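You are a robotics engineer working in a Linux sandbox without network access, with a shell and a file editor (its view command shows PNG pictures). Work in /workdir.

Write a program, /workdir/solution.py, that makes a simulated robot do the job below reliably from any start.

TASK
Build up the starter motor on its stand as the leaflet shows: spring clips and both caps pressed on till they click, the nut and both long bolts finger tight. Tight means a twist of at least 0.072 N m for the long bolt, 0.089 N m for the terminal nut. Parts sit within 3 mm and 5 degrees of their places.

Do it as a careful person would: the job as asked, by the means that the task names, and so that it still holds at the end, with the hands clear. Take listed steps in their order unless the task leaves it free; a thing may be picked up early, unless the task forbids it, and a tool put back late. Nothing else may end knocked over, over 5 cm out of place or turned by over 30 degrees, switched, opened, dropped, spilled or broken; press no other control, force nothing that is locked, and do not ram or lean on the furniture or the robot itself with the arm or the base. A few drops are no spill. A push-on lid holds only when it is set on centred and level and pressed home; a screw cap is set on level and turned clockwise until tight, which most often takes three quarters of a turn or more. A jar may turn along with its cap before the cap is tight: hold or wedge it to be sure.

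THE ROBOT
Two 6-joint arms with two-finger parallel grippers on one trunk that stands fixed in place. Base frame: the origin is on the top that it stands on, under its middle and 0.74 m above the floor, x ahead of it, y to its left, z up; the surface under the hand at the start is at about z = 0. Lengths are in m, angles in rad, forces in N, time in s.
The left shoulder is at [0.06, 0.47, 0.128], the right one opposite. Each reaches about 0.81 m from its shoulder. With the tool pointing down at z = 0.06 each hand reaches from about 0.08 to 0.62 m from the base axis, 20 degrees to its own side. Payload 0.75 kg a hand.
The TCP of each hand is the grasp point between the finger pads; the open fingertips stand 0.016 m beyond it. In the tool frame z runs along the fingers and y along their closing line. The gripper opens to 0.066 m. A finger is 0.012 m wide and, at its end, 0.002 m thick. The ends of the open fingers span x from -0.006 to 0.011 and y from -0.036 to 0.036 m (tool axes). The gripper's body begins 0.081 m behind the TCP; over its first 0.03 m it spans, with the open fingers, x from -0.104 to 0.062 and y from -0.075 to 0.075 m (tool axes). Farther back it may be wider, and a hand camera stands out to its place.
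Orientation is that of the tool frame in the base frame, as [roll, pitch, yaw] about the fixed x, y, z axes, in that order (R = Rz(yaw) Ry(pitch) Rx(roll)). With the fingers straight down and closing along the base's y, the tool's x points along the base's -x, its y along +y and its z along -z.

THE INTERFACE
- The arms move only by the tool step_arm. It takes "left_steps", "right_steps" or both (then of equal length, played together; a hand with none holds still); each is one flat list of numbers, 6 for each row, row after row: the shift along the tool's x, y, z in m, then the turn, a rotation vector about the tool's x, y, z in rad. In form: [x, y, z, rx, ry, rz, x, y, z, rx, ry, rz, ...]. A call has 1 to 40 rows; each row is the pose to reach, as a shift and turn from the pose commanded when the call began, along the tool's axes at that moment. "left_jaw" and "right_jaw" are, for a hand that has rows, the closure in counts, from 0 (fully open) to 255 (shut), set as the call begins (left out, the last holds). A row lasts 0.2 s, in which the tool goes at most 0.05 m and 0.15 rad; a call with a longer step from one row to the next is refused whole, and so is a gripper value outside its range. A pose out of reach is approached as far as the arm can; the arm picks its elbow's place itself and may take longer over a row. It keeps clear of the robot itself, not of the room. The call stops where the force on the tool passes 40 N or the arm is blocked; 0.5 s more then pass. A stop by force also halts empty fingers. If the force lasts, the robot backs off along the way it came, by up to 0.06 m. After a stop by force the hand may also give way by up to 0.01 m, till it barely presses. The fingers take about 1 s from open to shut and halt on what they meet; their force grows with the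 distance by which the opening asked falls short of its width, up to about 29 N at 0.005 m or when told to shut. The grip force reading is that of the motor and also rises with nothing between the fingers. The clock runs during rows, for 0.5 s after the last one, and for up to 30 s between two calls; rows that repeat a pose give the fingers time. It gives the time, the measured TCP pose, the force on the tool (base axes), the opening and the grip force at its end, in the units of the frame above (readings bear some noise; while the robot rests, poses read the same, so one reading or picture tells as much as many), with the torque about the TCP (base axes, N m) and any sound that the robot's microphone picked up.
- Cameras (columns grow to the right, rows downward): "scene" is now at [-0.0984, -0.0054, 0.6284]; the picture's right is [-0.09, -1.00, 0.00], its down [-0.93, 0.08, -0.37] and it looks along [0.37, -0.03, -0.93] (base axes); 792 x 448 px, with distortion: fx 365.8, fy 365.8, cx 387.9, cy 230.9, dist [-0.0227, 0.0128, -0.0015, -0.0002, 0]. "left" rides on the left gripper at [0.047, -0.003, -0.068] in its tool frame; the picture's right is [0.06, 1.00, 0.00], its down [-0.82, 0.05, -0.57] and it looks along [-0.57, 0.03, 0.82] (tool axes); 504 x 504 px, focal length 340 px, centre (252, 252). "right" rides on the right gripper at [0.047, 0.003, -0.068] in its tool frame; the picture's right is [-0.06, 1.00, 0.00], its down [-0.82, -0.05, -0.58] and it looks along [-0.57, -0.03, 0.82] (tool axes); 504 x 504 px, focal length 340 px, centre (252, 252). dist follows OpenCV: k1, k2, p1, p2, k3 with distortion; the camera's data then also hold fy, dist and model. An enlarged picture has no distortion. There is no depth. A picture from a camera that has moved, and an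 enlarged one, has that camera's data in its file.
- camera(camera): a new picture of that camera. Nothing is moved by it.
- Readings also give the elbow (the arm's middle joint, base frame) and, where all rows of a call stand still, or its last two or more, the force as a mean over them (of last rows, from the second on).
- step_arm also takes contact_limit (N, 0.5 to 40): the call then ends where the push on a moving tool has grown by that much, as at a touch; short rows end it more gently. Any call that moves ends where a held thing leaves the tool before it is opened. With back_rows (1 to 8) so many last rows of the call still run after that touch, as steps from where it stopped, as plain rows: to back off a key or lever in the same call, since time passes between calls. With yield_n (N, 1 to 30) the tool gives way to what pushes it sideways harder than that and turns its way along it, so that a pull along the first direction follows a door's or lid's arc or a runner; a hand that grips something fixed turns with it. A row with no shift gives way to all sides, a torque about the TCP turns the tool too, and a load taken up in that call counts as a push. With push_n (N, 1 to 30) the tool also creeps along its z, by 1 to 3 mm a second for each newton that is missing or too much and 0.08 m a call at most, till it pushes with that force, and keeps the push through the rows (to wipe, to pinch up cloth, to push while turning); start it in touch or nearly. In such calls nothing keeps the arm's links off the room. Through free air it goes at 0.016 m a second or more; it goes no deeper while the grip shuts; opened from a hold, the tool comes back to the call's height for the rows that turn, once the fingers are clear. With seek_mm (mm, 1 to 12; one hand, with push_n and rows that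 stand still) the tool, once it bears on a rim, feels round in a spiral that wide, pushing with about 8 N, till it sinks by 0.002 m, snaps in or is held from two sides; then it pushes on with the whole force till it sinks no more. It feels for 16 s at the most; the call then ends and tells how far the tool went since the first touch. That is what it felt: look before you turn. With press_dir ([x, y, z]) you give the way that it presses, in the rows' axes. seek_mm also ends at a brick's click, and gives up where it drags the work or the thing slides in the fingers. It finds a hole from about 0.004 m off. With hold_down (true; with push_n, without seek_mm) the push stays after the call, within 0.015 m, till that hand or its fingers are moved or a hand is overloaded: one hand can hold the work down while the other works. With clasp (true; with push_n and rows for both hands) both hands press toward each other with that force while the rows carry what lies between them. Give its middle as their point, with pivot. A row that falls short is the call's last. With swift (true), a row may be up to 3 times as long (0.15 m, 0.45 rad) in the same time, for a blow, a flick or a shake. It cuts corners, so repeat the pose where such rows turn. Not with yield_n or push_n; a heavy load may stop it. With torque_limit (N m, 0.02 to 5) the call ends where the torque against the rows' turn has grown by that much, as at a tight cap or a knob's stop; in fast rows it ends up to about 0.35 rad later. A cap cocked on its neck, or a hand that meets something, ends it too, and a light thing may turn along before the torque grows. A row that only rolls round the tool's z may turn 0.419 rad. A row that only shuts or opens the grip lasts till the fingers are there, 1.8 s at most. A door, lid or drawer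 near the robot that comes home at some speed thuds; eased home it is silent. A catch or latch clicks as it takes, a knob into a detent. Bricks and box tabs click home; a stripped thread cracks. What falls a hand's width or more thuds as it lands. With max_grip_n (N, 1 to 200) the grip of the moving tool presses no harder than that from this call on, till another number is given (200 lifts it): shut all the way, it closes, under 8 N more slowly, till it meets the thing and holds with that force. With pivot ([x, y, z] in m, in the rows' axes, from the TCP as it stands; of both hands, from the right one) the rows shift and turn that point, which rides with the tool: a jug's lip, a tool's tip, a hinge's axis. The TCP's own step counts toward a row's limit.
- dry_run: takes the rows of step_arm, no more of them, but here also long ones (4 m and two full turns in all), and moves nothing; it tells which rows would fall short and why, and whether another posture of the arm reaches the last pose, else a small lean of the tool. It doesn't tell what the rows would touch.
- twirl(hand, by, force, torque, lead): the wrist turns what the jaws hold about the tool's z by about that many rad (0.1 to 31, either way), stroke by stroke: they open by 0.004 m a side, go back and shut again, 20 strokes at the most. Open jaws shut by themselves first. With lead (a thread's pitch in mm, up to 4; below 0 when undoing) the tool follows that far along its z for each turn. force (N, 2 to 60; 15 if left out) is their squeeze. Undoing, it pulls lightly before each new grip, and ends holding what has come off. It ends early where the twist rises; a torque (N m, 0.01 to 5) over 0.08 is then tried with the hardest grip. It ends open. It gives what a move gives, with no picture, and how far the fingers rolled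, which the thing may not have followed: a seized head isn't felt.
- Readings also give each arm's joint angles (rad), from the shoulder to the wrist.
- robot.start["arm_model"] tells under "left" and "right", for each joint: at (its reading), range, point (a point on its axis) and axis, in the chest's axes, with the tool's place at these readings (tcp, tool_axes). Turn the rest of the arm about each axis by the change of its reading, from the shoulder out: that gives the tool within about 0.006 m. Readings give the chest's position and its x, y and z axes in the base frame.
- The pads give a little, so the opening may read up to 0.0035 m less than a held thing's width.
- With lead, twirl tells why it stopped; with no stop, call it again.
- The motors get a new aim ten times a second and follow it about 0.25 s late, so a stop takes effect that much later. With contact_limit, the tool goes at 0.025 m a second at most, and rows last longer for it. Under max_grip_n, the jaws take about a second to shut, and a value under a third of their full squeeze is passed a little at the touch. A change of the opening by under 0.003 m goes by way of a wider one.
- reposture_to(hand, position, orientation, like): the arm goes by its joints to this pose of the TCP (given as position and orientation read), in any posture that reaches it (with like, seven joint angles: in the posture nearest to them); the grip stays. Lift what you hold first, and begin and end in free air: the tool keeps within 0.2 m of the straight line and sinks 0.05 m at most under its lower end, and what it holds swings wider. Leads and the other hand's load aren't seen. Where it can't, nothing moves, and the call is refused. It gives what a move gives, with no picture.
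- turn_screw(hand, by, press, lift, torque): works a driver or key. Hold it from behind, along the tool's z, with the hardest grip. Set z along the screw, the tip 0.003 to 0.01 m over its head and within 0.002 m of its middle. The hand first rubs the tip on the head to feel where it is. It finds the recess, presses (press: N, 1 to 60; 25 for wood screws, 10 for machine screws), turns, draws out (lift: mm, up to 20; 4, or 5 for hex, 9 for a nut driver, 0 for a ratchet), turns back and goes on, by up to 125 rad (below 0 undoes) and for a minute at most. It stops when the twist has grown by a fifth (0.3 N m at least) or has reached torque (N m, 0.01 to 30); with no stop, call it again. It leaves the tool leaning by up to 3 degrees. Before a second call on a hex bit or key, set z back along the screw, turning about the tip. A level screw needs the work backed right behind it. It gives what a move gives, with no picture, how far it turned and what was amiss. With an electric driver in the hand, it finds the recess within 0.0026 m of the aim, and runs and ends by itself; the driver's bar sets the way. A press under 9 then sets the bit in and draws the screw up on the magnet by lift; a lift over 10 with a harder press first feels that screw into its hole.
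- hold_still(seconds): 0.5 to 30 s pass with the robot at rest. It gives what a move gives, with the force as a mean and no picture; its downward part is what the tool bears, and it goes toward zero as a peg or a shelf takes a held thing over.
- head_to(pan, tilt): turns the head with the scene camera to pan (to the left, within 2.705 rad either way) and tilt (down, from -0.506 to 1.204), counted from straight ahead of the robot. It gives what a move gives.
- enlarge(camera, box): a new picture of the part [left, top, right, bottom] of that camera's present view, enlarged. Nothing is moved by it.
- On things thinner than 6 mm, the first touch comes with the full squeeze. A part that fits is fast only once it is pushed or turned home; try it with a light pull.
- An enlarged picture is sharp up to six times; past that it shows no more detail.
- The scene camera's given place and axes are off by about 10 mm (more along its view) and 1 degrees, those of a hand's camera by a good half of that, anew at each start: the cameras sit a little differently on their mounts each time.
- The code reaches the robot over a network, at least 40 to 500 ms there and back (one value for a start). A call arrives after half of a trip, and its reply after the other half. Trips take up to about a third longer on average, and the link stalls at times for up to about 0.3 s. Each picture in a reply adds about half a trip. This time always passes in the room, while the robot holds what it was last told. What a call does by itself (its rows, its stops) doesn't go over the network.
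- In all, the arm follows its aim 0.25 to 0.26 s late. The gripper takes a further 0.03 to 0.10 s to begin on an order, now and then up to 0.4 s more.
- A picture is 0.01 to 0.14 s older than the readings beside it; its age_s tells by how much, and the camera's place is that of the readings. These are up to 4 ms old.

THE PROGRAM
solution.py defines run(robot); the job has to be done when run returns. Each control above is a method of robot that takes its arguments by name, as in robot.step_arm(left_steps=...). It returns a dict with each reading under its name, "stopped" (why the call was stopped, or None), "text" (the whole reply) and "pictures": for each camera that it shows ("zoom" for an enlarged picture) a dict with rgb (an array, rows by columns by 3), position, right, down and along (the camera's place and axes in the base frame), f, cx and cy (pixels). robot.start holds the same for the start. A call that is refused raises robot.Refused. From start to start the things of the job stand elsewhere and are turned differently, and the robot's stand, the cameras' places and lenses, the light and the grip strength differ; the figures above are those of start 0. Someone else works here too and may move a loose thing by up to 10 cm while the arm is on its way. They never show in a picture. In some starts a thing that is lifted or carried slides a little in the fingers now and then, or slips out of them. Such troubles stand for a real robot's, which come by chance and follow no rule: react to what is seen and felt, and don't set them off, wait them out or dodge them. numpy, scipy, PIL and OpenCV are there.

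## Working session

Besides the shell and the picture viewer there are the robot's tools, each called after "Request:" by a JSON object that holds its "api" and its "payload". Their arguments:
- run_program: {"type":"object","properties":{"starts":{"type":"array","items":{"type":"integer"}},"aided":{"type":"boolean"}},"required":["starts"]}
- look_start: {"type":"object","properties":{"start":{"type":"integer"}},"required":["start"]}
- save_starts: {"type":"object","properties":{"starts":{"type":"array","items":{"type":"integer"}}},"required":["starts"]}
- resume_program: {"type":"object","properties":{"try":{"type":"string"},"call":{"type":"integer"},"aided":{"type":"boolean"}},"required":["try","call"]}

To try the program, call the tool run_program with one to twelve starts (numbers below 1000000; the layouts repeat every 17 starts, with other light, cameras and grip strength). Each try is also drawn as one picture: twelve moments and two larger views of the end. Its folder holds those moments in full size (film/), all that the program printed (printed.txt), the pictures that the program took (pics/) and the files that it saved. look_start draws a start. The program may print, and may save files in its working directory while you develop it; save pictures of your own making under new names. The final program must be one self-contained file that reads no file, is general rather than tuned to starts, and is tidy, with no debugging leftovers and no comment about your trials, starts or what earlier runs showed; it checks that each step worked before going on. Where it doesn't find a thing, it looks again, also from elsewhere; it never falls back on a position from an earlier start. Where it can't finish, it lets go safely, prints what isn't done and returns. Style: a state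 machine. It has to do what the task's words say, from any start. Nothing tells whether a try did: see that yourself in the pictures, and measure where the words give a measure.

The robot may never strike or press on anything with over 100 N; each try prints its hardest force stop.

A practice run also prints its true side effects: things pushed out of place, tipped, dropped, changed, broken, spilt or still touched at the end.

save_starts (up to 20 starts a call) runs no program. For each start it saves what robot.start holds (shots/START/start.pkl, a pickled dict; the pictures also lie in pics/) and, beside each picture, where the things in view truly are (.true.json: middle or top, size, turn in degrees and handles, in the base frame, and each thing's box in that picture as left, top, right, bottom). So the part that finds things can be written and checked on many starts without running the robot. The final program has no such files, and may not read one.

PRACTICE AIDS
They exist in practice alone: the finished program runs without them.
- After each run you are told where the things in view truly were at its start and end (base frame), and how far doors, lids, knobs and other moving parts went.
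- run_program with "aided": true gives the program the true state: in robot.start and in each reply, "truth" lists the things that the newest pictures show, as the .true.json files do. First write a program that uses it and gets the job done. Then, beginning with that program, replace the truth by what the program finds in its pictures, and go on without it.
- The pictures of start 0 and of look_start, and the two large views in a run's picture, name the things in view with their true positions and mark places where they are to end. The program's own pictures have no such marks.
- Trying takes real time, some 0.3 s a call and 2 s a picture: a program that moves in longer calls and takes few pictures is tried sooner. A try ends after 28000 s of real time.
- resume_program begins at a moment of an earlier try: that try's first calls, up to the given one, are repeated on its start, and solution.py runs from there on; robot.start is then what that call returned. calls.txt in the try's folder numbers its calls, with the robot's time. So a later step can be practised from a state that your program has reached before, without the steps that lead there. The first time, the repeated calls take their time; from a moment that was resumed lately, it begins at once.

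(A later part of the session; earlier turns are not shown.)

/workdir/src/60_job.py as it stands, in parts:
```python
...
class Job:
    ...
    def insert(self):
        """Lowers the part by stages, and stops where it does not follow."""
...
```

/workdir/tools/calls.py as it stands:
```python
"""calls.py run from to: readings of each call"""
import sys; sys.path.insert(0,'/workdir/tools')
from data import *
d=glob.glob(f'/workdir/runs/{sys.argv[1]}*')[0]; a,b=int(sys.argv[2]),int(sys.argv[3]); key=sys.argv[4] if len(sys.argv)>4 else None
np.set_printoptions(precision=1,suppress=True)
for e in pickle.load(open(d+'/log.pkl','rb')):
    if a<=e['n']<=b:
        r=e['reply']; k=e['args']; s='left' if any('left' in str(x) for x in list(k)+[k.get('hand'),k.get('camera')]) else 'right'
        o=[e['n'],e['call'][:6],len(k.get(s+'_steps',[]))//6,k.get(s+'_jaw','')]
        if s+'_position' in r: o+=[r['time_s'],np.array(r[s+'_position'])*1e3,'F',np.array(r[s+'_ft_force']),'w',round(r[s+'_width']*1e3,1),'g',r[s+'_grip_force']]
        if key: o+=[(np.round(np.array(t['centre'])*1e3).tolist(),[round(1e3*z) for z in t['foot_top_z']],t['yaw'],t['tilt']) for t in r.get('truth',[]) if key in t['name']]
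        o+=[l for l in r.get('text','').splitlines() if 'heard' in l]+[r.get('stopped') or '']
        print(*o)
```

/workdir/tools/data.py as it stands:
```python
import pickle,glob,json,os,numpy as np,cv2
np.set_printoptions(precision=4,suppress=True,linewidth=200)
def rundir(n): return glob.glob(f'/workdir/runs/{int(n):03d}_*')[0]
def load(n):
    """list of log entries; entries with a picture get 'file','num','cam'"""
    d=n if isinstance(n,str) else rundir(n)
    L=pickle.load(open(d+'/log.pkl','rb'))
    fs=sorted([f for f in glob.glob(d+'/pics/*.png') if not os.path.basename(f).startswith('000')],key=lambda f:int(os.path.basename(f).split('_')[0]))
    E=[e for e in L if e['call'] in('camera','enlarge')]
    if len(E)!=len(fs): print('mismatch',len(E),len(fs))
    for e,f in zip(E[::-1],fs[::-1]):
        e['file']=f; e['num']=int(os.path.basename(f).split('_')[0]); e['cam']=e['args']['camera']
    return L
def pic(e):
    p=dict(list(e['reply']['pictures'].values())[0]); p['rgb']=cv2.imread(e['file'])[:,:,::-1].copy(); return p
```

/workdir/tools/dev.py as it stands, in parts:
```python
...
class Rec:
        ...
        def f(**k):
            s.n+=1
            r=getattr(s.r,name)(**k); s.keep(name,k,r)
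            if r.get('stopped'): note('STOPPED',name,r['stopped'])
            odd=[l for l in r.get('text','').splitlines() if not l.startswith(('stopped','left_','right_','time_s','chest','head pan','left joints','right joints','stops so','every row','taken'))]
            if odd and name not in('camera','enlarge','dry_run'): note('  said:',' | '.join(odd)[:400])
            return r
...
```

```bash
cd /workdir && cat src/30_models.py | sed -n 1,111p; python tools/show.py 030_start71 522 573 575 030_start75 582 644 646 --sc 2 --crop 420 --only BOLT
```

```text
# ---------------------------------------------------------------- the motor and its parts
# Each part's frame lies under its middle as it stands. The stand's frame lies on the table under the
# motor's axis, with the solenoid toward -y.

EARS, BIG_STUD, SMALL_STUD = ((43.2, 0), (-43.2, 0)), (0, -62.2), (0, -83.3)
BOX_TURNS = np.radians((45, 135, -135, -45))


def stand_shape():
    s = Shape(2.5)
    s.box(-70.1, 70.1, -115.2, 75.2, 0, 3.9, "t")
    for at in ((-57.2, -102.3), (57.2, -102.3), (-57.2, 62.2), (57.2, 62.2)):
        s.turned([(6.2, 6)], fill=[(4, 6, 10)], at=at)
    s.turned([(37.05, 81.3), (33, 81.3), (32, 80.2), (28, 77.3), (28, 69.3), (20.7, 62.1)],
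             [(37.05, 77.3, 81.3, 32), (37.05, 53, 77.3, 28)], [(28, 43, 53)])
    for at in EARS:
        s.turned([(5.7, 81.4)], [(7.3, 65, 81)], at=at)
    for at in ((-36.5, 36.1), (-44.5, -36.3), (35.7, 36.1)):
        s.turned([(9.3, 50.6)], fill=[(9.3, 43, 50.6)], at=at)
    s.prism([(-43, 42), (-52, -40), (0, -32), (40, 0), (42, 42)], 43, 49, "")
    s.turned([(19.7, 140)], [(19.7, 123, 139), (20.9, 83, 123)], [(22, 53, 78)], at=(0, -71.2))
    s.turned([(3, 161.7)], [(3.75, 146, 160.7)], [(7, 141, 144)], at=BIG_STUD)
    return s.turned([(3, 150.6)], [(3.85, 141, 149.6)], at=SMALL_STUD)


def feet_shape():
    """The robot's own feet: that of the head's pole, and the plates under the arms."""
    s = Shape(3).turned([(49.3, 44)], fill=[(19, 44, 600)])
    for side in (1, -1):
        s.outline([(x, side * y, 10) for x, y in ((162, 500), (162, 428), (102, 368), (18, 368), (-20, 406))])
    return s


def rack_shape():
    s = Shape(3)
    s.box(-31.6, 31.6, -74.2, 74.2, 0, 53.5)
    return s


def holder_shape():
    s = Shape(1.5).turned([(35, 7.2), (31.1, 8.1), (14, 8.1)], fill=[(35, 4, 8, 14)])
    for at in EARS:
        s.turned([(8, 8), (3.8, 7.1)], fill=[(8, 4, 7.9, 3.8)], at=at)
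    s.turned([(9.05, 7.1), (4.95, 7.1)], fill=[(9, 4, 7, 5)], at=BIG_STUD)
    s.box(-6.3, 6.3, -45.4, -37.2, 4, 8, "t")
    s.box(-5.5, 5.5, -54, -34, 4, 7, "")
    for turn in BOX_TURNS:
        s.box(15, 28.5, 4.5, 5.9, 8, 16, "", turn)
        s.box(15, 28.5, -5.9, -4.5, 8, 16, "", turn)
        s.box(27.1, 28.5, -4.5, 4.5, 8, 16, "", turn)
        s.outline(apply(flat(0, 0, 16, turn), [(15, 5.25, 0), (27.8, 5.25, 0), (27.8, -5.25, 0), (15, -5.25, 0)]))
    return s


def cover_shape():
    s = Shape(1.5).turned([(35.5, 0.4), (35.5, 30.5), (34, 32), (11, 32), (11, 44.7), (9.8, 46), (5.35, 46)],
                          [(35.5, 0.4, 30.5), (11, 32, 44.7, 5.3)], [(34, 30.5, 32), (9.8, 44.7, 46, 5.3)])
    for at in EARS:
        s.turned([(7.4, 0.7), (7.4, 31.7)], [(7.4, 0.7, 31.7)], at=at)
    return s


def brush_shape():
    s = Shape(0.7)
    s.box(-5.85, 5.85, -3.9, 3.9, 0, 15.5)
    return s


def clip_shape():
    s = Shape(0.8)
    s.box(-5.95, 5.95, -8.15, 8.15, 17, 18.4, "t")
    roll = [[(2.2 * np.cos(a), y, 21.7 + 2.2 * np.sin(a)) for a in np.arange(10) * np.pi / 5] for y in (-4.1, 4.1)]
    s.hull(roll[0] + roll[1])
    for end in roll:
        s.outline(end + end[:1])
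    for side in (1, -1):
        s.box(-5.95, 5.95, 6.85 * side, 8.15 * side, 0, 17, "bs")
    s.spacing = 0.12                                # the ends of its legs are small, yet tell most about its lean
    for x, side in product((-5.95, 5.95), (1, -1)):
        s.line((x, 7 * side, 0), (x, 8 * side, 0))
    return s


def nut_shape():
    s = Shape(0.8).turned([(4.4, -0.05), (7.9, 0.1), (7.9, 1.4), (4.4, 15.8)], fill=[(7.8, 0, 1.4)])
    s.hexagon(13, 1.5, 15.75, edges="ts")
    return s


def bolt_shape():
    s = Shape(0.8).turned([(6.3, 108.7), (2.3, 0.5)], fill=[(6.2, 108, 109.3)])
    s.hexagon(9.85, 109.5, 116.5, edges="ts")
    s.spacing = 2.0
    return s.turned(walls=[(2.35, 0.5, 108)])


PINION = Shape(1.5).turned([(20, 17.2), (20, 28.8), (18, 30.9), (10, 30.9), (10, 42.5), (7.7, 43), (5.7, 41)],
                           [(20, 17.2, 28.8), (10, 30.9, 42.5, 5.7)], [(18, 28.8, 30.9), (11, 0, 17.2)])
PLATE = Shape(1.5).turned([(31.5, 0.9), (31.5, 7.4), (30, 9), (10.4, 9), (10.4, 18.5), (7.35, 19), (5.35, 17)],
                          [(31.5, 0.9, 7.4), (10.4, 9, 18.5, 5.35)], [(30, 7.4, 9)])
HOUSING = Shape(2).turned([(35, 0.3), (35, 63.9), (32, 63.4)], [(35, 0.3, 63.5, 32)], [(32, 12, 51, 26)])
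ARMATURE = Shape(1.5).turned([(4.9, 2), (24, 89.2), (24, 120.7), (12.35, 133.5), (12.35, 154.8), (5, 156.7), (3.1, 178)],
                             [(5, 2, 78), (24, 89.2, 120.7), (12.35, 133.5, 154.8), (5, 156.7, 176)],
                             [(19, 78, 89.2), (19, 120.7, 129), (9, 154.8, 156.5)])
COLLAR = Shape(1).turned([(9.5, 0.3), (9.5, 6.5), (6.5, 7), (5.5, 6), (5.5, 1)], [(9.5, 0.3, 6.5, 5.5)])
GREY_CAP = Shape(1).turned([(11.2, 0.1), (13.4, 0.2), (13.4, 9.7)], [(13.4, 0.2, 9.7)])
RED_CAP = Shape(1).turned([(4, 0.2), (7.5, 0.4), (7.5, 12.3), (7.5, 15.5)], [(7.5, 0.4, 15.5)])
STAND, FEET, RACK, HOLDER, COVER = stand_shape(), feet_shape(), rack_shape(), holder_shape(), cover_shape()
BRUSH, CLIP, NUT, BOLT = brush_shape(), clip_shape(), nut_shape(), bolt_shape()Traceback (most recent call last):
  File "/workdir/tools/show.py", line 18, in <module>
    n=int(x); v=View(pic(L[n])); ff=[f for f in F if f['n']==n and (only is None or f['name']==only)]
                     ~~~^^^^^^
  File "/workdir/tools/data.py", line 15, in pic
    p=dict(list(e['reply']['pictures'].values())[0]); p['rgb']=cv2.imread(e['file'])[:,:,::-1].copy(); return p
           ~~~~~~~~~~~~~~~~~~~~~~~~~~~~~~~~~~~~~^^^
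IndexError: list index out of range
```

```bash
cd /workdir && grep -h "verify.*ong bo" runs/028*/note.txt runs/019*/note.txt runs/020*/note.txt| cut -c1-200 | head -12; for s in 030_start71 030_start75 030_start78; do echo == $s; n=$(grep -n "left the tool" runs/$s/note.txt | head -1 | cut -d: -f1); tail -n +$n runs/$s/note.txt | grep -E "rolled|lowered|trouble|grasped|inspected|STOPPED" | head -46 | cut -c1-80 | awk '{printf "%s;",$0} END{print ""}' | tr -s ' '; done; python tools/calls.py 030_start71 545 556 | cut -c1-330
```

```text
930   verify felt [-0.8 -1.1  4.5 -0.6  0.2 -0. ] seen [-0.2  0.1  3.1 -0.2 -0.   0.7] TRUE ong bolt [42.5  0. ] z[79, 196] yaw -89.0 tilt 0
979   verify felt [-0.2  0.1  0.   0.   0.   0.7] seen [-0.6 -0.5  0.4  0.3  0.2 38.2] TRUE ong bolt [42.5  0. ] z[74, 191] yaw 129.0 tilt 0
1012   verify felt [-0.2  0.5  3.9  0.2 -0.1 29.8] seen [-0.6  0.5  2.8 -0.3  0.2 29.3] TRUE ong bolt [-43.5   0. ] z[79, 196] yaw -60.0 tilt 0
1060   verify felt [-0.6  0.5  0.   0.   0.  29.3] seen [-0.6  0.4 -1.   0.1  0.1 23. ] TRUE ong bolt [-43.5   0. ] z[74, 191] yaw -126.0 tilt 0
960   verify felt [  1.2  -0.2   4.9  -0.3  -0.3 -90.2] seen [  0.2   0.4   2.   -1.   -0.6 -91.6] TRUE ong bolt [-43.5   0. ] z[79, 196] yaw -61.0 tilt 0
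1012   verify felt [  0.2   0.4   0.   -0.   -0.  -91.6] seen [  0.8   0.6  -2.4  -0.4   0.3 -47.1] TRUE ong bolt [-43.5   0. ] z[74, 191] yaw -136.0 tilt 0
1046   verify felt [   1.     0.2    4.7    0.2   -0.7 -180. ] seen [  0.8   0.4   1.    0.7   1.1 179.3] TRUE ong bolt [42.5  0. ] z[79, 196] yaw -91.0 tilt 0
1090   verify felt [  0.8   0.4   0.    0.    0.  179.3] seen [   0.8   -0.1    0.4    0.2   -0.1 -136.7] TRUE ong bolt [42.5  0. ] z[74, 191] yaw -109.0 tilt 0
825   verify felt [   1.1   -0.8    5.     0.    -0.8 -149.9] seen [   0.6    0.4    2.1   -0.3   -0.5 -149.4] TRUE ong bolt [-43.5   0. ] z[79, 196] yaw -60.0 tilt 0
873   verify felt [   0.6    0.4    0.    -0.    -0.  -149.4] seen [   0.8    0.1   -1.5    0.2    0.3 -114.8] TRUE ong bolt [-43.5   0. ] z[74, 191] yaw -147.0 tilt 0
906   verify felt [   1.2   -0.8    3.2    0.    -0.4 -179.9] seen [   0.6    0.2    2.2   -0.5   -0.3 -179.6] TRUE ong bolt [42.5  0. ] z[79, 196] yaw -89.0 tilt 0
953   verify felt [   0.6    0.2    0.    -0.    -0.  -179.6] seen [  -0.2    0.2   -1.9   -0.3    0.1 -118.2] TRUE ong bolt [42.5  0. ] z[74, 191] yaw -84.0 tilt 0
== 030_start71
553 STOPPED step_arm stopped in row 20 (right hand): the held thing left the too;564 rolled 32.1 [-4.3 1.1 -1.3] -1.0;568 grasped 0.1;568 trouble the fingers missed the long bolt;576 inspected 0.5 258 [-0.5 -0.2 0.2 0.3 0.3 29.6];576 inspected 0.3 292 [ 0.4 -6.2 7.5 -0.1 0.6 50. ];581 lowered [-3.5 2.6 2.6];583 grasped 9.3;585 rolled 5.6 [-1.3 1.2 3.1] 5.0;589 grasped 9.2;590 STOPPED step_arm stopped in row 8 (right hand): the held thing left the tool;601 rolled 7.5 [-6.1 4. -0.9] -2.0;605 grasped 0.3;605 trouble the fingers missed the long bolt;613 inspected 0.5 258 [ 0.2 -0. -0.3 0.3 -0.1 24.1];613 inspected 0.2 291 [ 2.1 -2.6 9. 10.7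 -0.6 10.9];618 lowered [-0. 0.3 0.8];619 grasped 9.1;621 STOPPED step_arm stopped in row 15 (right hand): the held thing left the too;632 rolled 3.6 [8.3 1. 2.6] -3.0;636 grasped 0.0;636 trouble the fingers missed the long bolt;644 inspected 0.5 257 [ 0.1 0. -0.3 0.3 -0. 10.8];644 inspected 0.3 286 [ 0.2 -0.9 9. 3.2 -0.3 32.8];649 lowered [-0.3 -0.6 -0. ];650 grasped 0.4;650 trouble the fingers missed the long bolt;658 inspected 0.5 258 [-0.1 -0.1 -0.5 0.2 0.1 12. ];658 inspected 0.1 287 [ 2.6 -1.1 6.4 9.7 -8.7 56.7];663 lowered [-0.2 -0.7 -0.5];664 grasped 0.0;664 trouble the fingers missed the long bolt;672 inspected 0.5 259 [-0.2 0.1 -0.4 0.3 0.1 12.1];672 inspected 0.3 284 [ 0. -0.9 8.9 3.1 0.3 15. ];677 lowered [-0.7 0.2 1. ];678 grasped 9.1;680 STOPPED step_arm stopped in row 3 (right hand): the held thing left the tool;691 rolled 0.8 [-8.6 3.9 -0.8] 0.0;695 grasped 0.1;695 trouble the fingers missed the long bolt;703 inspected 0.5 257 [ 0.1 0.1 -0.3 0.4 0. 10.8];703 inspected 0.3 296 [ 0.5 -1.2 11.6 3.5 -1.7 54.3];708 lowered [0.6 0.1 1.3];709 grasped 9.2;711 STOPPED step_arm stopped in row 8 (right hand): the held thing left the tool;722 rolled 1.9 [-0.7 1.2 -3.2] 1.0;
== 030_start75
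624 STOPPED step_arm stopped in row 16 (right hand): the held thing left the too;635 rolled 41.4 [ 7.8 -3.3 3.1] 0.0;639 grasped 0.0;639 trouble the fingers missed the long bolt;647 inspected 0.5 258 [-0.4 0.8 0.2 -0.2 -0.1 27. ];647 inspected 0.1 272 [ 1.4 1.7 5. 18.3 17.2 -17.9];652 lowered [ 0.3 -0.5 -3.7];654 grasped 0.0;654 trouble the fingers missed the long bolt;662 inspected 0.5 259 [-0.3 0.2 -0.1 -0.5 -0. 26.3];662 inspected 0.1 339 [-1.5 -1.1 6.1 29.3 7.9 32.6];667 lowered [-0.9 0.6 3.6];669 grasped 0.0;669 trouble the fingers missed the long bolt;677 inspected 0.5 259 [-0.3 0.7 0.2 -0.2 -0.1 28.4];677 inspected 0.1 298 [-1.9 -2.3 8. 23.3 8.9 35.6];682 lowered [ 0.7 0.5 -0.2];683 grasped 0.1;683 trouble the fingers missed the long bolt;691 inspected 0.6 259 [-0.3 0.9 0.5 -0.1 -0.2 27.8];691 inspected 0.3 297 [ 0.2 -3.4 10.4 1.1 1. 14.5];696 lowered [ 0.9 -0.1 -1.1];697 grasped 0.1;697 trouble the fingers missed the long bolt;705 inspected 0.6 258 [-0.4 0.9 -0. -0.2 -0. 26. ];705 inspected 0.3 298 [ 0.4 -3.3 11.1 1.2 0.7 16.4];710 lowered [1.8 0.1 1.9];712 STOPPED step_arm stopped in row 1 (right hand): the held thing left the tool;713 trouble the right arm stopped short: stopped in row 1 (right hand): the he;721 inspected 0.6 259 [-0.4 0.4 -0. -0.4 0. 25.9];721 inspected 0.1 279 [ 2.3 0.5 6.4 24.3 6.3 36.4];726 lowered [0.8 0.4 1.7];728 grasped 8.9;730 STOPPED step_arm stopped in row 12 (right hand): the held thing left the too;741 rolled 3.1 [ 8.6 -0.3 0.3] -3.0;745 grasped 0.0;745 trouble the fingers missed the long bolt;753 inspected 0.6 258 [-0.4 0.9 0.1 -0.3 -0.1 19.5];753 inspected 0.3 297 [-0.1 -3.3 10.4 1.4 1. 12.5];758 lowered [0.9 0.4 3.4];760 grasped 0.1;760 trouble the fingers missed the long bolt;768 inspected 0.5 258 [-0.4 0.7 0.3 -0.3 -0.1 18.8];768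 inspected 0.1 328 [ 0.3 -2.6 5.3 27.4 9.1 23.8];773 lowered [ 0.7 -0.3 -1.1];774 grasped 0.2;
== 030_start78
649 STOPPED step_arm stopped in row 8 (right hand): the held thing left the tool;660 rolled 11.9 [ 0. -1.1 -4.6] 1.0;664 grasped 0.1;664 trouble the fingers missed the long bolt;672 inspected 0.6 260 [ 0.1 -0.2 3.1 0.1 -0.3 60.9];672 inspected 0.1 286 [ 1.5 -0.5 1.9 -19.4 -16.1 -8.9];677 lowered [-1.1 0.3 0.8];678 grasped 8.9;680 rolled 4.9 [-0.2 -1.3 1.3] -3.0;684 STOPPED step_arm stopped in row 1 (right hand): the held thing left the tool;685 trouble the right arm stopped short: stopped in row 1 (right hand): the he;693 inspected 0.6 260 [ 0.1 -0.1 2.4 0.4 -0.2 21.9];693 inspected 0.3 274 [-0.9 2.8 7.1 -0.1 0.2 2.3];698 lowered [-0.6 -0.7 1.1];699 grasped 9.0;701 rolled 5.2 [ 0. -0.8 2.1] -2.0;704 grasped 8.9;705 rolled 10.5 [-0.1 -1.1 1.6] 0.0;709 grasped 9.1;710 rolled 15.7 [-0.3 -1.2 3.4] -2.0;714 grasped 0.0;714 trouble the fingers missed the long bolt;722 inspected 0.6 259 [ 0.3 -0.5 0.5 0.1 -0.3 21.5];722 inspected 0.4 260 [ 0.3 -2.2 4.7 -2. 1.1 54.6];727 lowered [ 0.9 -1.2 -2.4];729 grasped 9.0;731 STOPPED step_arm stopped in row 6 (right hand): the held thing left the tool;742 rolled 1.2 [ 0.1 0.6 -2.6] 0.0;746 grasped 0.0;746 trouble the fingers missed the long bolt;754 inspected 0.6 262 [ 0.1 -0. 0.4 0.3 -0.3 38.6];754 inspected 0.3 287 [ 0.3 -1.9 11.7 -5.1 1.5 54.2];760 lowered [-0.6 -0.6 1.3];761 grasped 8.9;763 STOPPED step_arm stopped in row 21 (right hand): the torque grew by the amou;771 rolled 5.4 [-0.2 -0.8 2.7] 15.0;780 lowered [-0.9 0.1 -0.4];781 grasped 13.7;801 lowered [ 0.7 -0.3 -0.5];802 grasped 24.9;
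545 step_a 1 181 1095.8 [226.9   8.2 202. ] F [ 5.4 15.9  6.8] w 19.2 g 0.0 
546 step_a 13  1099.5 [227.    8.4 202.9] F [0.8 2.4 0.5] w 19.2 g 0.1 
547 step_a 1 255 1101.2 [227.1   7.4 202.9] F [2.2 2.2 1.5] w 9.2 g 21.2 
548 step_a 20  1106.2 [226.9   7.5 202.5] F [ 0.  -1.4  0.2] w 9.2 g 21.3 
549 step_a 1 181 1107.9 [226.9   7.7 201.3] F [ 6.  15.9  6.5] w 19.2 g 0.1 
550 step_a 13  1111.5 [227.3   7.3 201.9] F [-1.2 -4.4 -4.4] w 19.2 g 0.1 
551 step_a 2  1112.8 [226.9   9.8 204.9] F [-2.8 -6.3 -4.5] w 19.2 g 0.1 
552 step_a 1 255 1114.5 [229.5   8.2 205.2] F [2.7 2.6 0.3] w 9.0 g 21.2 
553 step_a 20  1121.3 [227.2   9.3 207.6] F [ 3.7 12.5  6.5] w 0.0 g 15.6 stopped in row 20 (right hand): the held thing left the tool; the commanded pose is now the measured one
554 repost 0  1122.5 [227.1   9.  207.5] F [-0.3 -1.  -2.7] w 0.0 g 16.4 
555 step_a 2  1124.0 [227.2   9.4 207.4] F [ 6.  15.8  7.3] w 0.0 g 15.7 
556 step_a 2  1125.3 [227.2   9.1 207.5] F [-0.6  0.9 -1.6] w 0.0 g 16.6 
```

```bash
cd /workdir && n=$(grep -n "CHOOSE long bolt" runs/030_start79/note.txt | head -1 | cut -d: -f1); tail -n +$n runs/030_start79/note.txt | grep -E "entry|missed|trouble|pushed|stage|verify|SIZE|hold " | head -90 | cut -c1-80 | awk '{printf "%s;",$0} END{print ""}' | tr -s ' '; echo; grep -n "verify" runs/030_start79/note.txt | sed -n '1,5p;15,20p' | cut -c1-140; echo; grep -n -B14 -A3 "STOPPED.*40 N" runs/030_start67/note.txt | cut -c1-170
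```

```text
533 [848s] SIZE_UP ;534 hold 3.3 [-0.8 1.1 -0.8 0.3 0.5 0.6];536 hold 5.8 [-0.2 -0. -0.1 -0. 0.1 0.1];537 entry [ 0.3 -0.4 3. ];538 stage 103.5 [ 0.5 -0.6 -2.2];539 stage 96.5 [ 0.2 -1.2 -9.1];539 missed [-0.2 1.2] 105.6 [0. 0.];541 hold 1.2 [ 0. 0.1 -0.1 0. 0. 0. ];543 entry [0.3 0.4 2.4];544 stage 103.5 [ 0.6 0.5 -2.1];545 stage 96.5 [ 0.3 0.1 -9. ];545 missed [-0.3 -0.1] 105.5 [0.4 0. ];547 hold 5.3 [ 0.1 0.2 -0. 0.1 0. -0.1];550 entry [ 0.2 -0.1 -3.8];551 stage 103.5 [-0.1 -0.8 -1.9];552 stage 96.5 [-0.1 -2.9 -8.8];552 missed [0.5 2.9] 105.2 [0.4 0. ];554 hold 1.0 [-0. -0. -0. -0. 0. 0.];556 entry [-0.2 -0.2 -1.4];557 stage 103.5 [ 0.5 0. -0.7];558 stage 96.5 [ 0.4 0.4 -1.5];559 stage 89.5 [ 0.6 0.1 -1.6];560 stage 82.4 [ 0.4 -0.1 -1. ];561 stage 75.4 [ 0.4 0. -0.9];562 stage 68.4 [ 0.1 -3. -4.7];563 pushed 68.4 [-0.8 -2.6 -4.7];563 missed [1.2 2.6] 73.1 [0.4 0. ];565 hold 2.4 [-0. 0. 0.1 0. 0. 0. ];567 entry [-0.4 0.1 0.9];568 stage 68.6 [ 0.4 -0.7 -4. ];569 pushed 68.6 [ 0.8 -1.9 -3.9];569 missed [-0.4 1.9] 72.6 [0.4 0. ];571 hold 7.1 [-0.1 -0.1 0.1 -0. 0. 0.1];574 entry [ 0.2 -0.4 1.8];575 stage 68.1 [ 0.1 -0.3 -4.8];576 pushed 68.1 [ 0.3 -2.1 -4.7];576 missed [0.1 2.1] 72.7 [0.4 0. ];578 hold 13.1 [-0.1 -0.2 0.1 -0.1 0. 0.2];579 entry [-0.2 0.1 -0.6];580 stage 68.2 [ 0.3 -2.7 -4.6];581 pushed 68.2 [ 0.9 -2.2 -4.6];581 missed [-0.5 2.2] 72.8 [0.4 0. ];583 hold 24.6 [-1.3 -1.4 0.4 -0.7 0.6 1.3];586 entry [ 0.2 -0.2 1.5];587 stage 68.3 [-0.7 -0.8 -4.8];588 pushed 68.3 [-0.2 -2.2 -4.8];588 trouble the long bolt does not go in;589 [920s] SIZE_UP ;591 hold 4.2 [-2.1 -0. 0.3 -0.1 0.9 -0.8];593 hold 0.9 [-0.2 0. -0. 0. 0.1 -0.1];595 entry [-0.1 0.5 1.3];596 stage 103.5 [-0.9 -0.9 3.7];597 stage 96.5 [-1. -0.7 3.1];598 stage 89.5 [-1.1 -0. 2.8];599 stage 82.4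 [-1.1 -1. -1.3];600 stage 75.4 [ 0.4 -0.1 2. ];601 stage 68.4 [ 0.1 -2.8 -4.9];602 pushed 68.4 [ 0.2 -1. -4.8];602 missed [-0.2 1. ] 73.2 [ 0. -0.2];604 hold 2.0 [-0.1 -0. 0.1 0. 0.1 0. ];606 entry [-0.3 -0. 2.1];607 stage 68.7 [-0.2 -1.6 -4.3];608 pushed 68.7 [ 0.7 -0.8 -4.4];608 missed [-0.7 0.6] 73.0 [ 0.2 -0.2];610 hold 10.7 [-0.1 -0.2 0.1 -0.1 0.1 0.1];613 entry [-0.1 0.8 1.4];614 stage 68.5 [-0.2 -0.8 -4.7];615 pushed 68.5 [-0.8 -1.6 -4.6];615 missed [1. 1.4] 73.1 [ 0.2 -0.2];617 hold 4.2 [-0.2 0. 0.1 0. 0.1 -0. ];620 entry [0. 0.5 0.5];621 stage 68.6 [-0.1 -1.3 -4.5];622 pushed 68.6 [-0.6 -1.8 -4.2];622 missed [0.8 1.6] 72.8 [ 0.2 -0.2];624 hold 3.3 [-0.1 0.1 0.1 0. 0.1 -0.1];627 entry [ 0.3 -0.2 0.1];628 stage 68.3 [ 0.2 -3.4 -4.5];629 pushed 68.3 [ 0.8 -2.1 -4.5];629 missed [-0.6 1.9] 72.8 [ 0.2 -0.2];631 hold 3.1 [-0.1 0.1 0.1 0. 0. -0.1];633 entry [-0.3 0.1 1.8];634 stage 68.3 [-0.6 -1.3 -4.6];635 pushed 68.3 [ 0. -2.4 -4.7];635 missed [0.2 2.2] 72.9 [ 0.2 -0.2];637 hold 4.7 [-0.1 -0.1 0.2 -0. 0.1 0. ];638 entry [-0. -0.5 1.9];639 stage 68.4 [-0.2 -1.8 -4.5];640 pushed 68.4 [-0.4 -2.5 -4.5];640 missed [0.6 2.3] 72.9 [ 0.2 -0.2];642 hold 3.6 [-0.1 -0. 0.1 -0. 0.1 -0. ];

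45:43   verify felt [  1.1   0.3   0.   -0.2  -0.3 -30. ] seen [  0.1   0.5  -0.7  -0.3  -0.3 -30. ] 
74:62   verify felt [  0.1  -0.2   1.6   0.1  -0.2 -60.1] seen [ -0.6   0.7  -0.4  -0.2   0.5 -60.1] 
113:87   verify felt [ 0.1  0.8 -0.5 -0.3 -0.2  0.1] seen [-0.9  1.  -0.3  0.  -0.2  0.1] 
179:142   verify felt [ 0.1  0.6  0.4 -0.1 -0.  30.2] seen [ 0.3  0.7  2.1  0.5 -0.3 30.2] 
215:170   verify felt [ 0.1  0.3 -0.5  0.3  0.1 -0. ] seen [-0.3  0.4 -1.  -0.1 -0.2 -0.2] 
615:475   verify felt [  0.3  -0.4  -0.3   0.3   0.8 179.9] seen [   0.1   -0.4    0.2    0.4   -0.4 -179.6] 
653:500   verify felt [  1.   -0.3  -0.3   0.1  -0.1 -30.1] seen [ -0.2   0.4   0.6  -0.8  -0.4 -30.1] 
689:524   verify felt [   1.6   -0.4    0.9    0.3    0.5 -180. ] seen [  -0.    -0.1    0.4   -0.6   -0.4 -179.1] 
946:671   verify felt [  1.4  -0.5   3.9  -0.1  -0.4 -89.8] seen [  0.4   0.2   2.5  -0.8  -0.4 -92.2] 

333-275 [446s] VERIFY 
334-276     sight motor 0.6 637 [-0.2  0.  -0.1 -0.   0.1 -0.1] ± [0.2 0.2 0.2 0.1 0.1]
335-276     sight BRUSH 0.76 132 [-0.5  0.5  1.7  0.5 -0.6 -0.4] ± [0.5 0.1 1.  0.6 1.2]
336-276   verify felt [ -0.1   0.3   1.2   0.1   0.2 179.9] seen [  0.1   0.5   1.3  -1.    0.3 179.5] 
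337-276 [446s] BOOK 
338-276 [446s] CHOOSE brush
339-276 [446s] EXAMINE 
340-276 [446s] PLAN 
341-277   guard every row is in reach
342-277   grips -0.6 right 0.0 18 True
343-277 [446s] APPROACH 
344-279     sight BRUSH 0.76 117 [ 0.1 -0.3 -0.5 -0.   0.2  6.9] ± [0.3 0.1 1.1 0.6 0.6]
345-279   part [-0.1  0.3 -0.  -0.  -0.  -3.1] [  16.  -319.2   -0. ] 118 
346-279 [452s] GRASP 
347:282 STOPPED step_arm stopped in row 4 (right hand): the force on the tool passed its limit at 40 N (the readings are from after the stop); the commanded pose is now t
348-283   trouble the right arm stopped short: stopped in row 4 (right hand): the force on the tool passed its limit at 40 N (the readings are from after the stop); the c
349-283 [458s] RECOVER 
350-287 [462s] SURVEY 
```

```bash
cd /workdir && sed -n '/CHOOSE field/,+24p' runs/030_start70/note.txt | head -40 | cut -c1-170; echo; cat runs/030_start73/note.txt | cut -c1-200 | head; python tools/calls.py 030_start73 1 10 | cut -c1-250
```

```text
62 [114s] CHOOSE field housing
62 [114s] EXAMINE 
62 [114s] PLAN 
63   guard every row is in reach
63   grips 13.5 left 0.0 30 True
63 [114s] APPROACH 
65     sight HOUSING 0.18 204 [ 9.2  3.1 -0.3 -0.1 -0.1 -5.5] ± [0.8 2.8 6.6 0.2 0.4]
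65   trouble the field housing is not where it was
65 [121s] RECOVER 
69 [126s] SURVEY 
73   survey []
73 [129s] CHOOSE field housing
73 [129s] EXAMINE 
75     lies 0/-164:0.12x313 89/128:0.13x313 92/-124:0.14x254 1/-19:0.16x318
75     sight HOUSING 0.18 255 [-0.6  8.4 -0.3  0.4  1.2 -5.4] ± [0.5 0.4 0.1 0.2 0.2]
75   trouble the field housing is not where it was
75 [143s] RECOVER 
79 [148s] SURVEY 
83   survey []
83 [151s] CHOOSE field housing
83 [151s] EXAMINE 
85     lies 1/-62:0.14x314 89/136:0.14x151 91/-143:0.15x218 0/151:0.18x317
85     sight HOUSING 0.18 204 [-3.1  5.9 -1.3 -1.2  2.9 -4. ] ± [0.4 0.3 0.1 0.2 0.3]
85   trouble the field housing is not where it was
85 [166s] RECOVER 
93 [177s] CHOOSE field housing
93 [177s] EXAMINE 
95     lies 1/-156:0.13x314 91/52:0.17x148 91/-132:0.16x148 0/-12:0.15x317
95     sight HOUSING 0.18 147 [-0.2 -1.3  0.1 -0.9  1.6  0.6] ± [0.6 0.5 0.5 0.7 0.8]
95   trouble the field housing is not where it was
95 [193s] RECOVER 
99 [198s] SURVEY 
103   survey []
103 [202s] CHOOSE field housing
103 [202s] EXAMINE 
105     lies 1/-113:0.11x313 89/125:0.16x297 90/-118:0.16x254 0/58:0.15x317
105     sight HOUSING 0.19 254 [-1.1  7.2 -0.1  0.9  0.7 -4.4] ± [0.5 0.4 0.1 0.3 0.3]
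105   trouble the field housing is not where it was
105 [215s] RECOVER 
109 [221s] SURVEY 

0 [0s] PREPARE 
5 [7s] SURVEY 
8   survey []
8 [7s] CHOOSE drive pinion
10 Traceback (most recent call last):
  File "solution.py", line 2184, in run
    job=Job(Rec(robot)); HOOK(job); job.run(job.prepare)
                                    ~~~~~~~^^^^^^^^^^^^^
  File "solution.py", line 1655, in run
    state = state()
1 head_t 0  1.3 [ 285.5 -210.1  287.8] F [-2.4 -3.1 -4.8] w 66.2 g 0.1 
2 repost 0  2.1 [284.5  59.  286.4] F [ -8.7  14.8 -10.8] w 65.9 g 0.1 
3 step_a 8  4.3 [209.4 327.9 289.1] F [ 5.9 -6.7  8.5] w 65.9 g 0.1 
4 repost 0  5.1 [ 285.6 -209.9  288.1] F [-2.1 -3.2 -2.5] w 66.2 g 0.1 
5 step_a 5  6.7 [ 211.3 -326.7  290.2] F [6.2 7.2 6.3] w 66.2 g 0.1 
6 camera 0  
7 enlarg 0  
8 enlarg 0  
9 step_a 12 0 19.1 [120.6 -16.1 279.6] F [-1.1  7.1 -1.3] w 65.9 g 0.1 
10 camera 0  
```

```bash
cd /workdir && python - <<'EOF'
import sys; sys.path.insert(0,'/workdir/tools')
from lib import *
L=load('/workdir/runs/030_start73')
print(L[9]['reply']['left_joint angles'], L[9]['reply']['text'][:300]); print(L[10]['reply']['pictures'])
print(L[9]['reply']['left_position'],L[9]['reply']['left_orientation'])
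ims=[cv2.imread(f) for f in sorted(glob.glob('/workdir/runs/030_start70/pics/*'))[:40] if f.endswith('png')]
L=load('/workdir/runs/030_start70'); E={e['n']:e for e in L}
a=cv2.imread(E[7]['file']); print(a.shape); a=cv2.resize(a,None,fx=504/a.shape[0],fy=504/a.shape[0])
cv2.imwrite('/tmp/a.png',np.hstack([a,cv2.imread(E[65]['file']),cv2.imread(E[75]['file'])]))
EOF
ls runs/030_start79/film | head -20
```

```text
[1.405, 0.737, 0.0, 0.239, 0.124, 2.185, 1.475] time_s: 19.1
left_position: [0.1206, -0.0161, 0.2796]
left_orientation: [3.136, -0.103, -3.141]
left_ft_force: [-1.1, 7.1, -1.3]
left_mean force: [-1.45, 9.51, -4.03]
left_wrist_torque: [-0.3, -0.06, 0.04]
left_width: 0.0659
left_grip_force: 0.1
left_joint angles: [1.405, 0.737, 0.0, 0.239, 0.124, 2
{'left': {'position': array([ 0.0813, -0.02  ,  0.352 ]), 'right': array([-0.0589,  0.9982,  0.0133]), 'down': array([0.8713, 0.0448, 0.4887]), 'along': array([ 0.4873,  0.0404, -0.8723]), 'f': 339.9, 'cx': 252.0, 'cy': 252.0, 'age_s': 0.037}}
[0.1206, -0.0161, 0.2796] [3.136, -0.103, -3.141]
(447, 792, 3)
00_0s.png
01_52s.png
02_101s.png
03_143s.png
04_226s.png
05_352s.png
06_539s.png
07_708s.png
08_875s.png
09_1028s.png
10_1265s.png
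11_1481s.png
```

View /tmp/a.png

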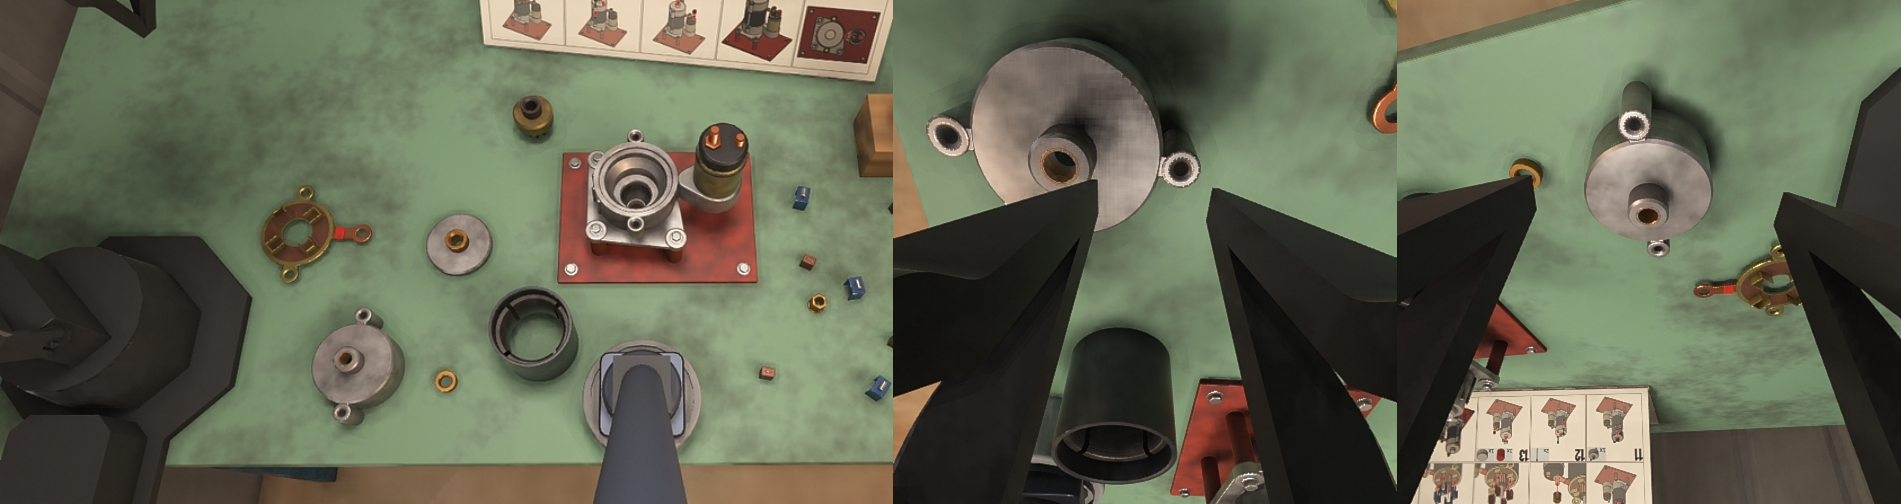

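```bash
cd /workdir && python tools/show.py 030_start79 524 536 565 583 591 030_start67 279 --sc 1.25 --cols 3; python tools/calls.py 030_start67 278 284 | cut -c1-120; grep -n -A12 "CHOOSE end cover" runs/030_start79/note.txt | tail -5; sed -n 655,690p runs/030_start79/note.txt | cut -c1-150 | grep -E "hold|held|align|entry|stage|sight"
```

```text
278 step_a 21 185 452.2 [ 203.2 -319.9   67.1] F [1.2 0.9 6.5] w 17.7 g 0.0 
279 camera 0  
280 step_a 4  454.1 [ 201.6 -320.7   41.1] F [ 0.7 -0.2  7.5] w 17.7 g 0.1 
281 step_a 3  455.4 [ 201.9 -319.6   36.4] F [-5.  -0.7 20. ] w 16.5 g 0.1 
282 step_a 4  456.9 [ 200.5 -318.7   34.2] F [-4.2  0.7  5.4] w 17.0 g 0.0 stopped in row 4 (right hand): the force on t
283 repost 0  458.3 [ 199.8 -318.8   34. ] F [-3.8 -4.1  2.3] w 15.4 g 0.0 
284 camera 0  
663-503 [805s] GRASP 
664-506   lowered [-0.8 -1.   0.8]
665-507   grasped 19.9
666-508 [813s] SIZE_UP 
667-509     held COVER 0.59 439 [0.2 0.8 0.1 0.3 0.1 0.3] ± [0.1 0.1 0.2 0.2 0.2]
503     sight COVER 0.65 526 [-0.5  0.7  0.5 -0.   0.1 -0.1] ± [0.1 0.2 0.3 0.2 0.2]
509     held COVER 0.59 439 [0.2 0.8 0.1 0.3 0.1 0.3] ± [0.1 0.1 0.2 0.2 0.2]
509   hold 0.6 [0.2 0.8 0.1 0.3 0.  0.2]
511     held COVER 0.58 438 [ 0.1  0.1  0.1  0.1 -0.1  0.2] ± [0.1 0.1 0.2 0.2 0.2]
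511   hold 0.7 [ 0.   0.1  0.   0.  -0.   0.1]
511     sight motor 0.69 242 [ 0.1  0.2 -0.1  0.1 -0.1  0.1] ± [0.1 0.1 0.5 0.1 0.1]
511     sight HOLDER 0.84 53 [-0.3 -0.1 -0.6  0.   0.1 -0. ] ± [0.6 0.5 3.9 3.4 4.6]
511   align [ 0.1 -0.5 -1.9] [-0.1 -0.1 -0.1]
513   entry [0.1 0.3 2.7]
514   stage 37.5 [-0.5 -0.6  1. ]
515   stage 31.2 [0.9 0.2 1. ]
516   stage 25.0 [ 0.  -0.   0.5]
517   stage 18.8 [-0.8  0.   0.9]
518   stage 12.5 [0.4 0.3 0.9]
519   stage 6.2 [-1.2 -0.5  1.5]
520   stage 0.0 [-1.3  0.5 -1. ]
524     sight motor 0.71 288 [ 0.1  0.3 -0.3 -0.1 -0.   0.1] ± [0.1 0.1 0.3 0.1 0.1]
524     sight COVER 0.56 480 [ 0.   0.1  0.4  0.3 -0.4  0.9] ± [0.1 0.2 0.3 0.2 0.2]
```

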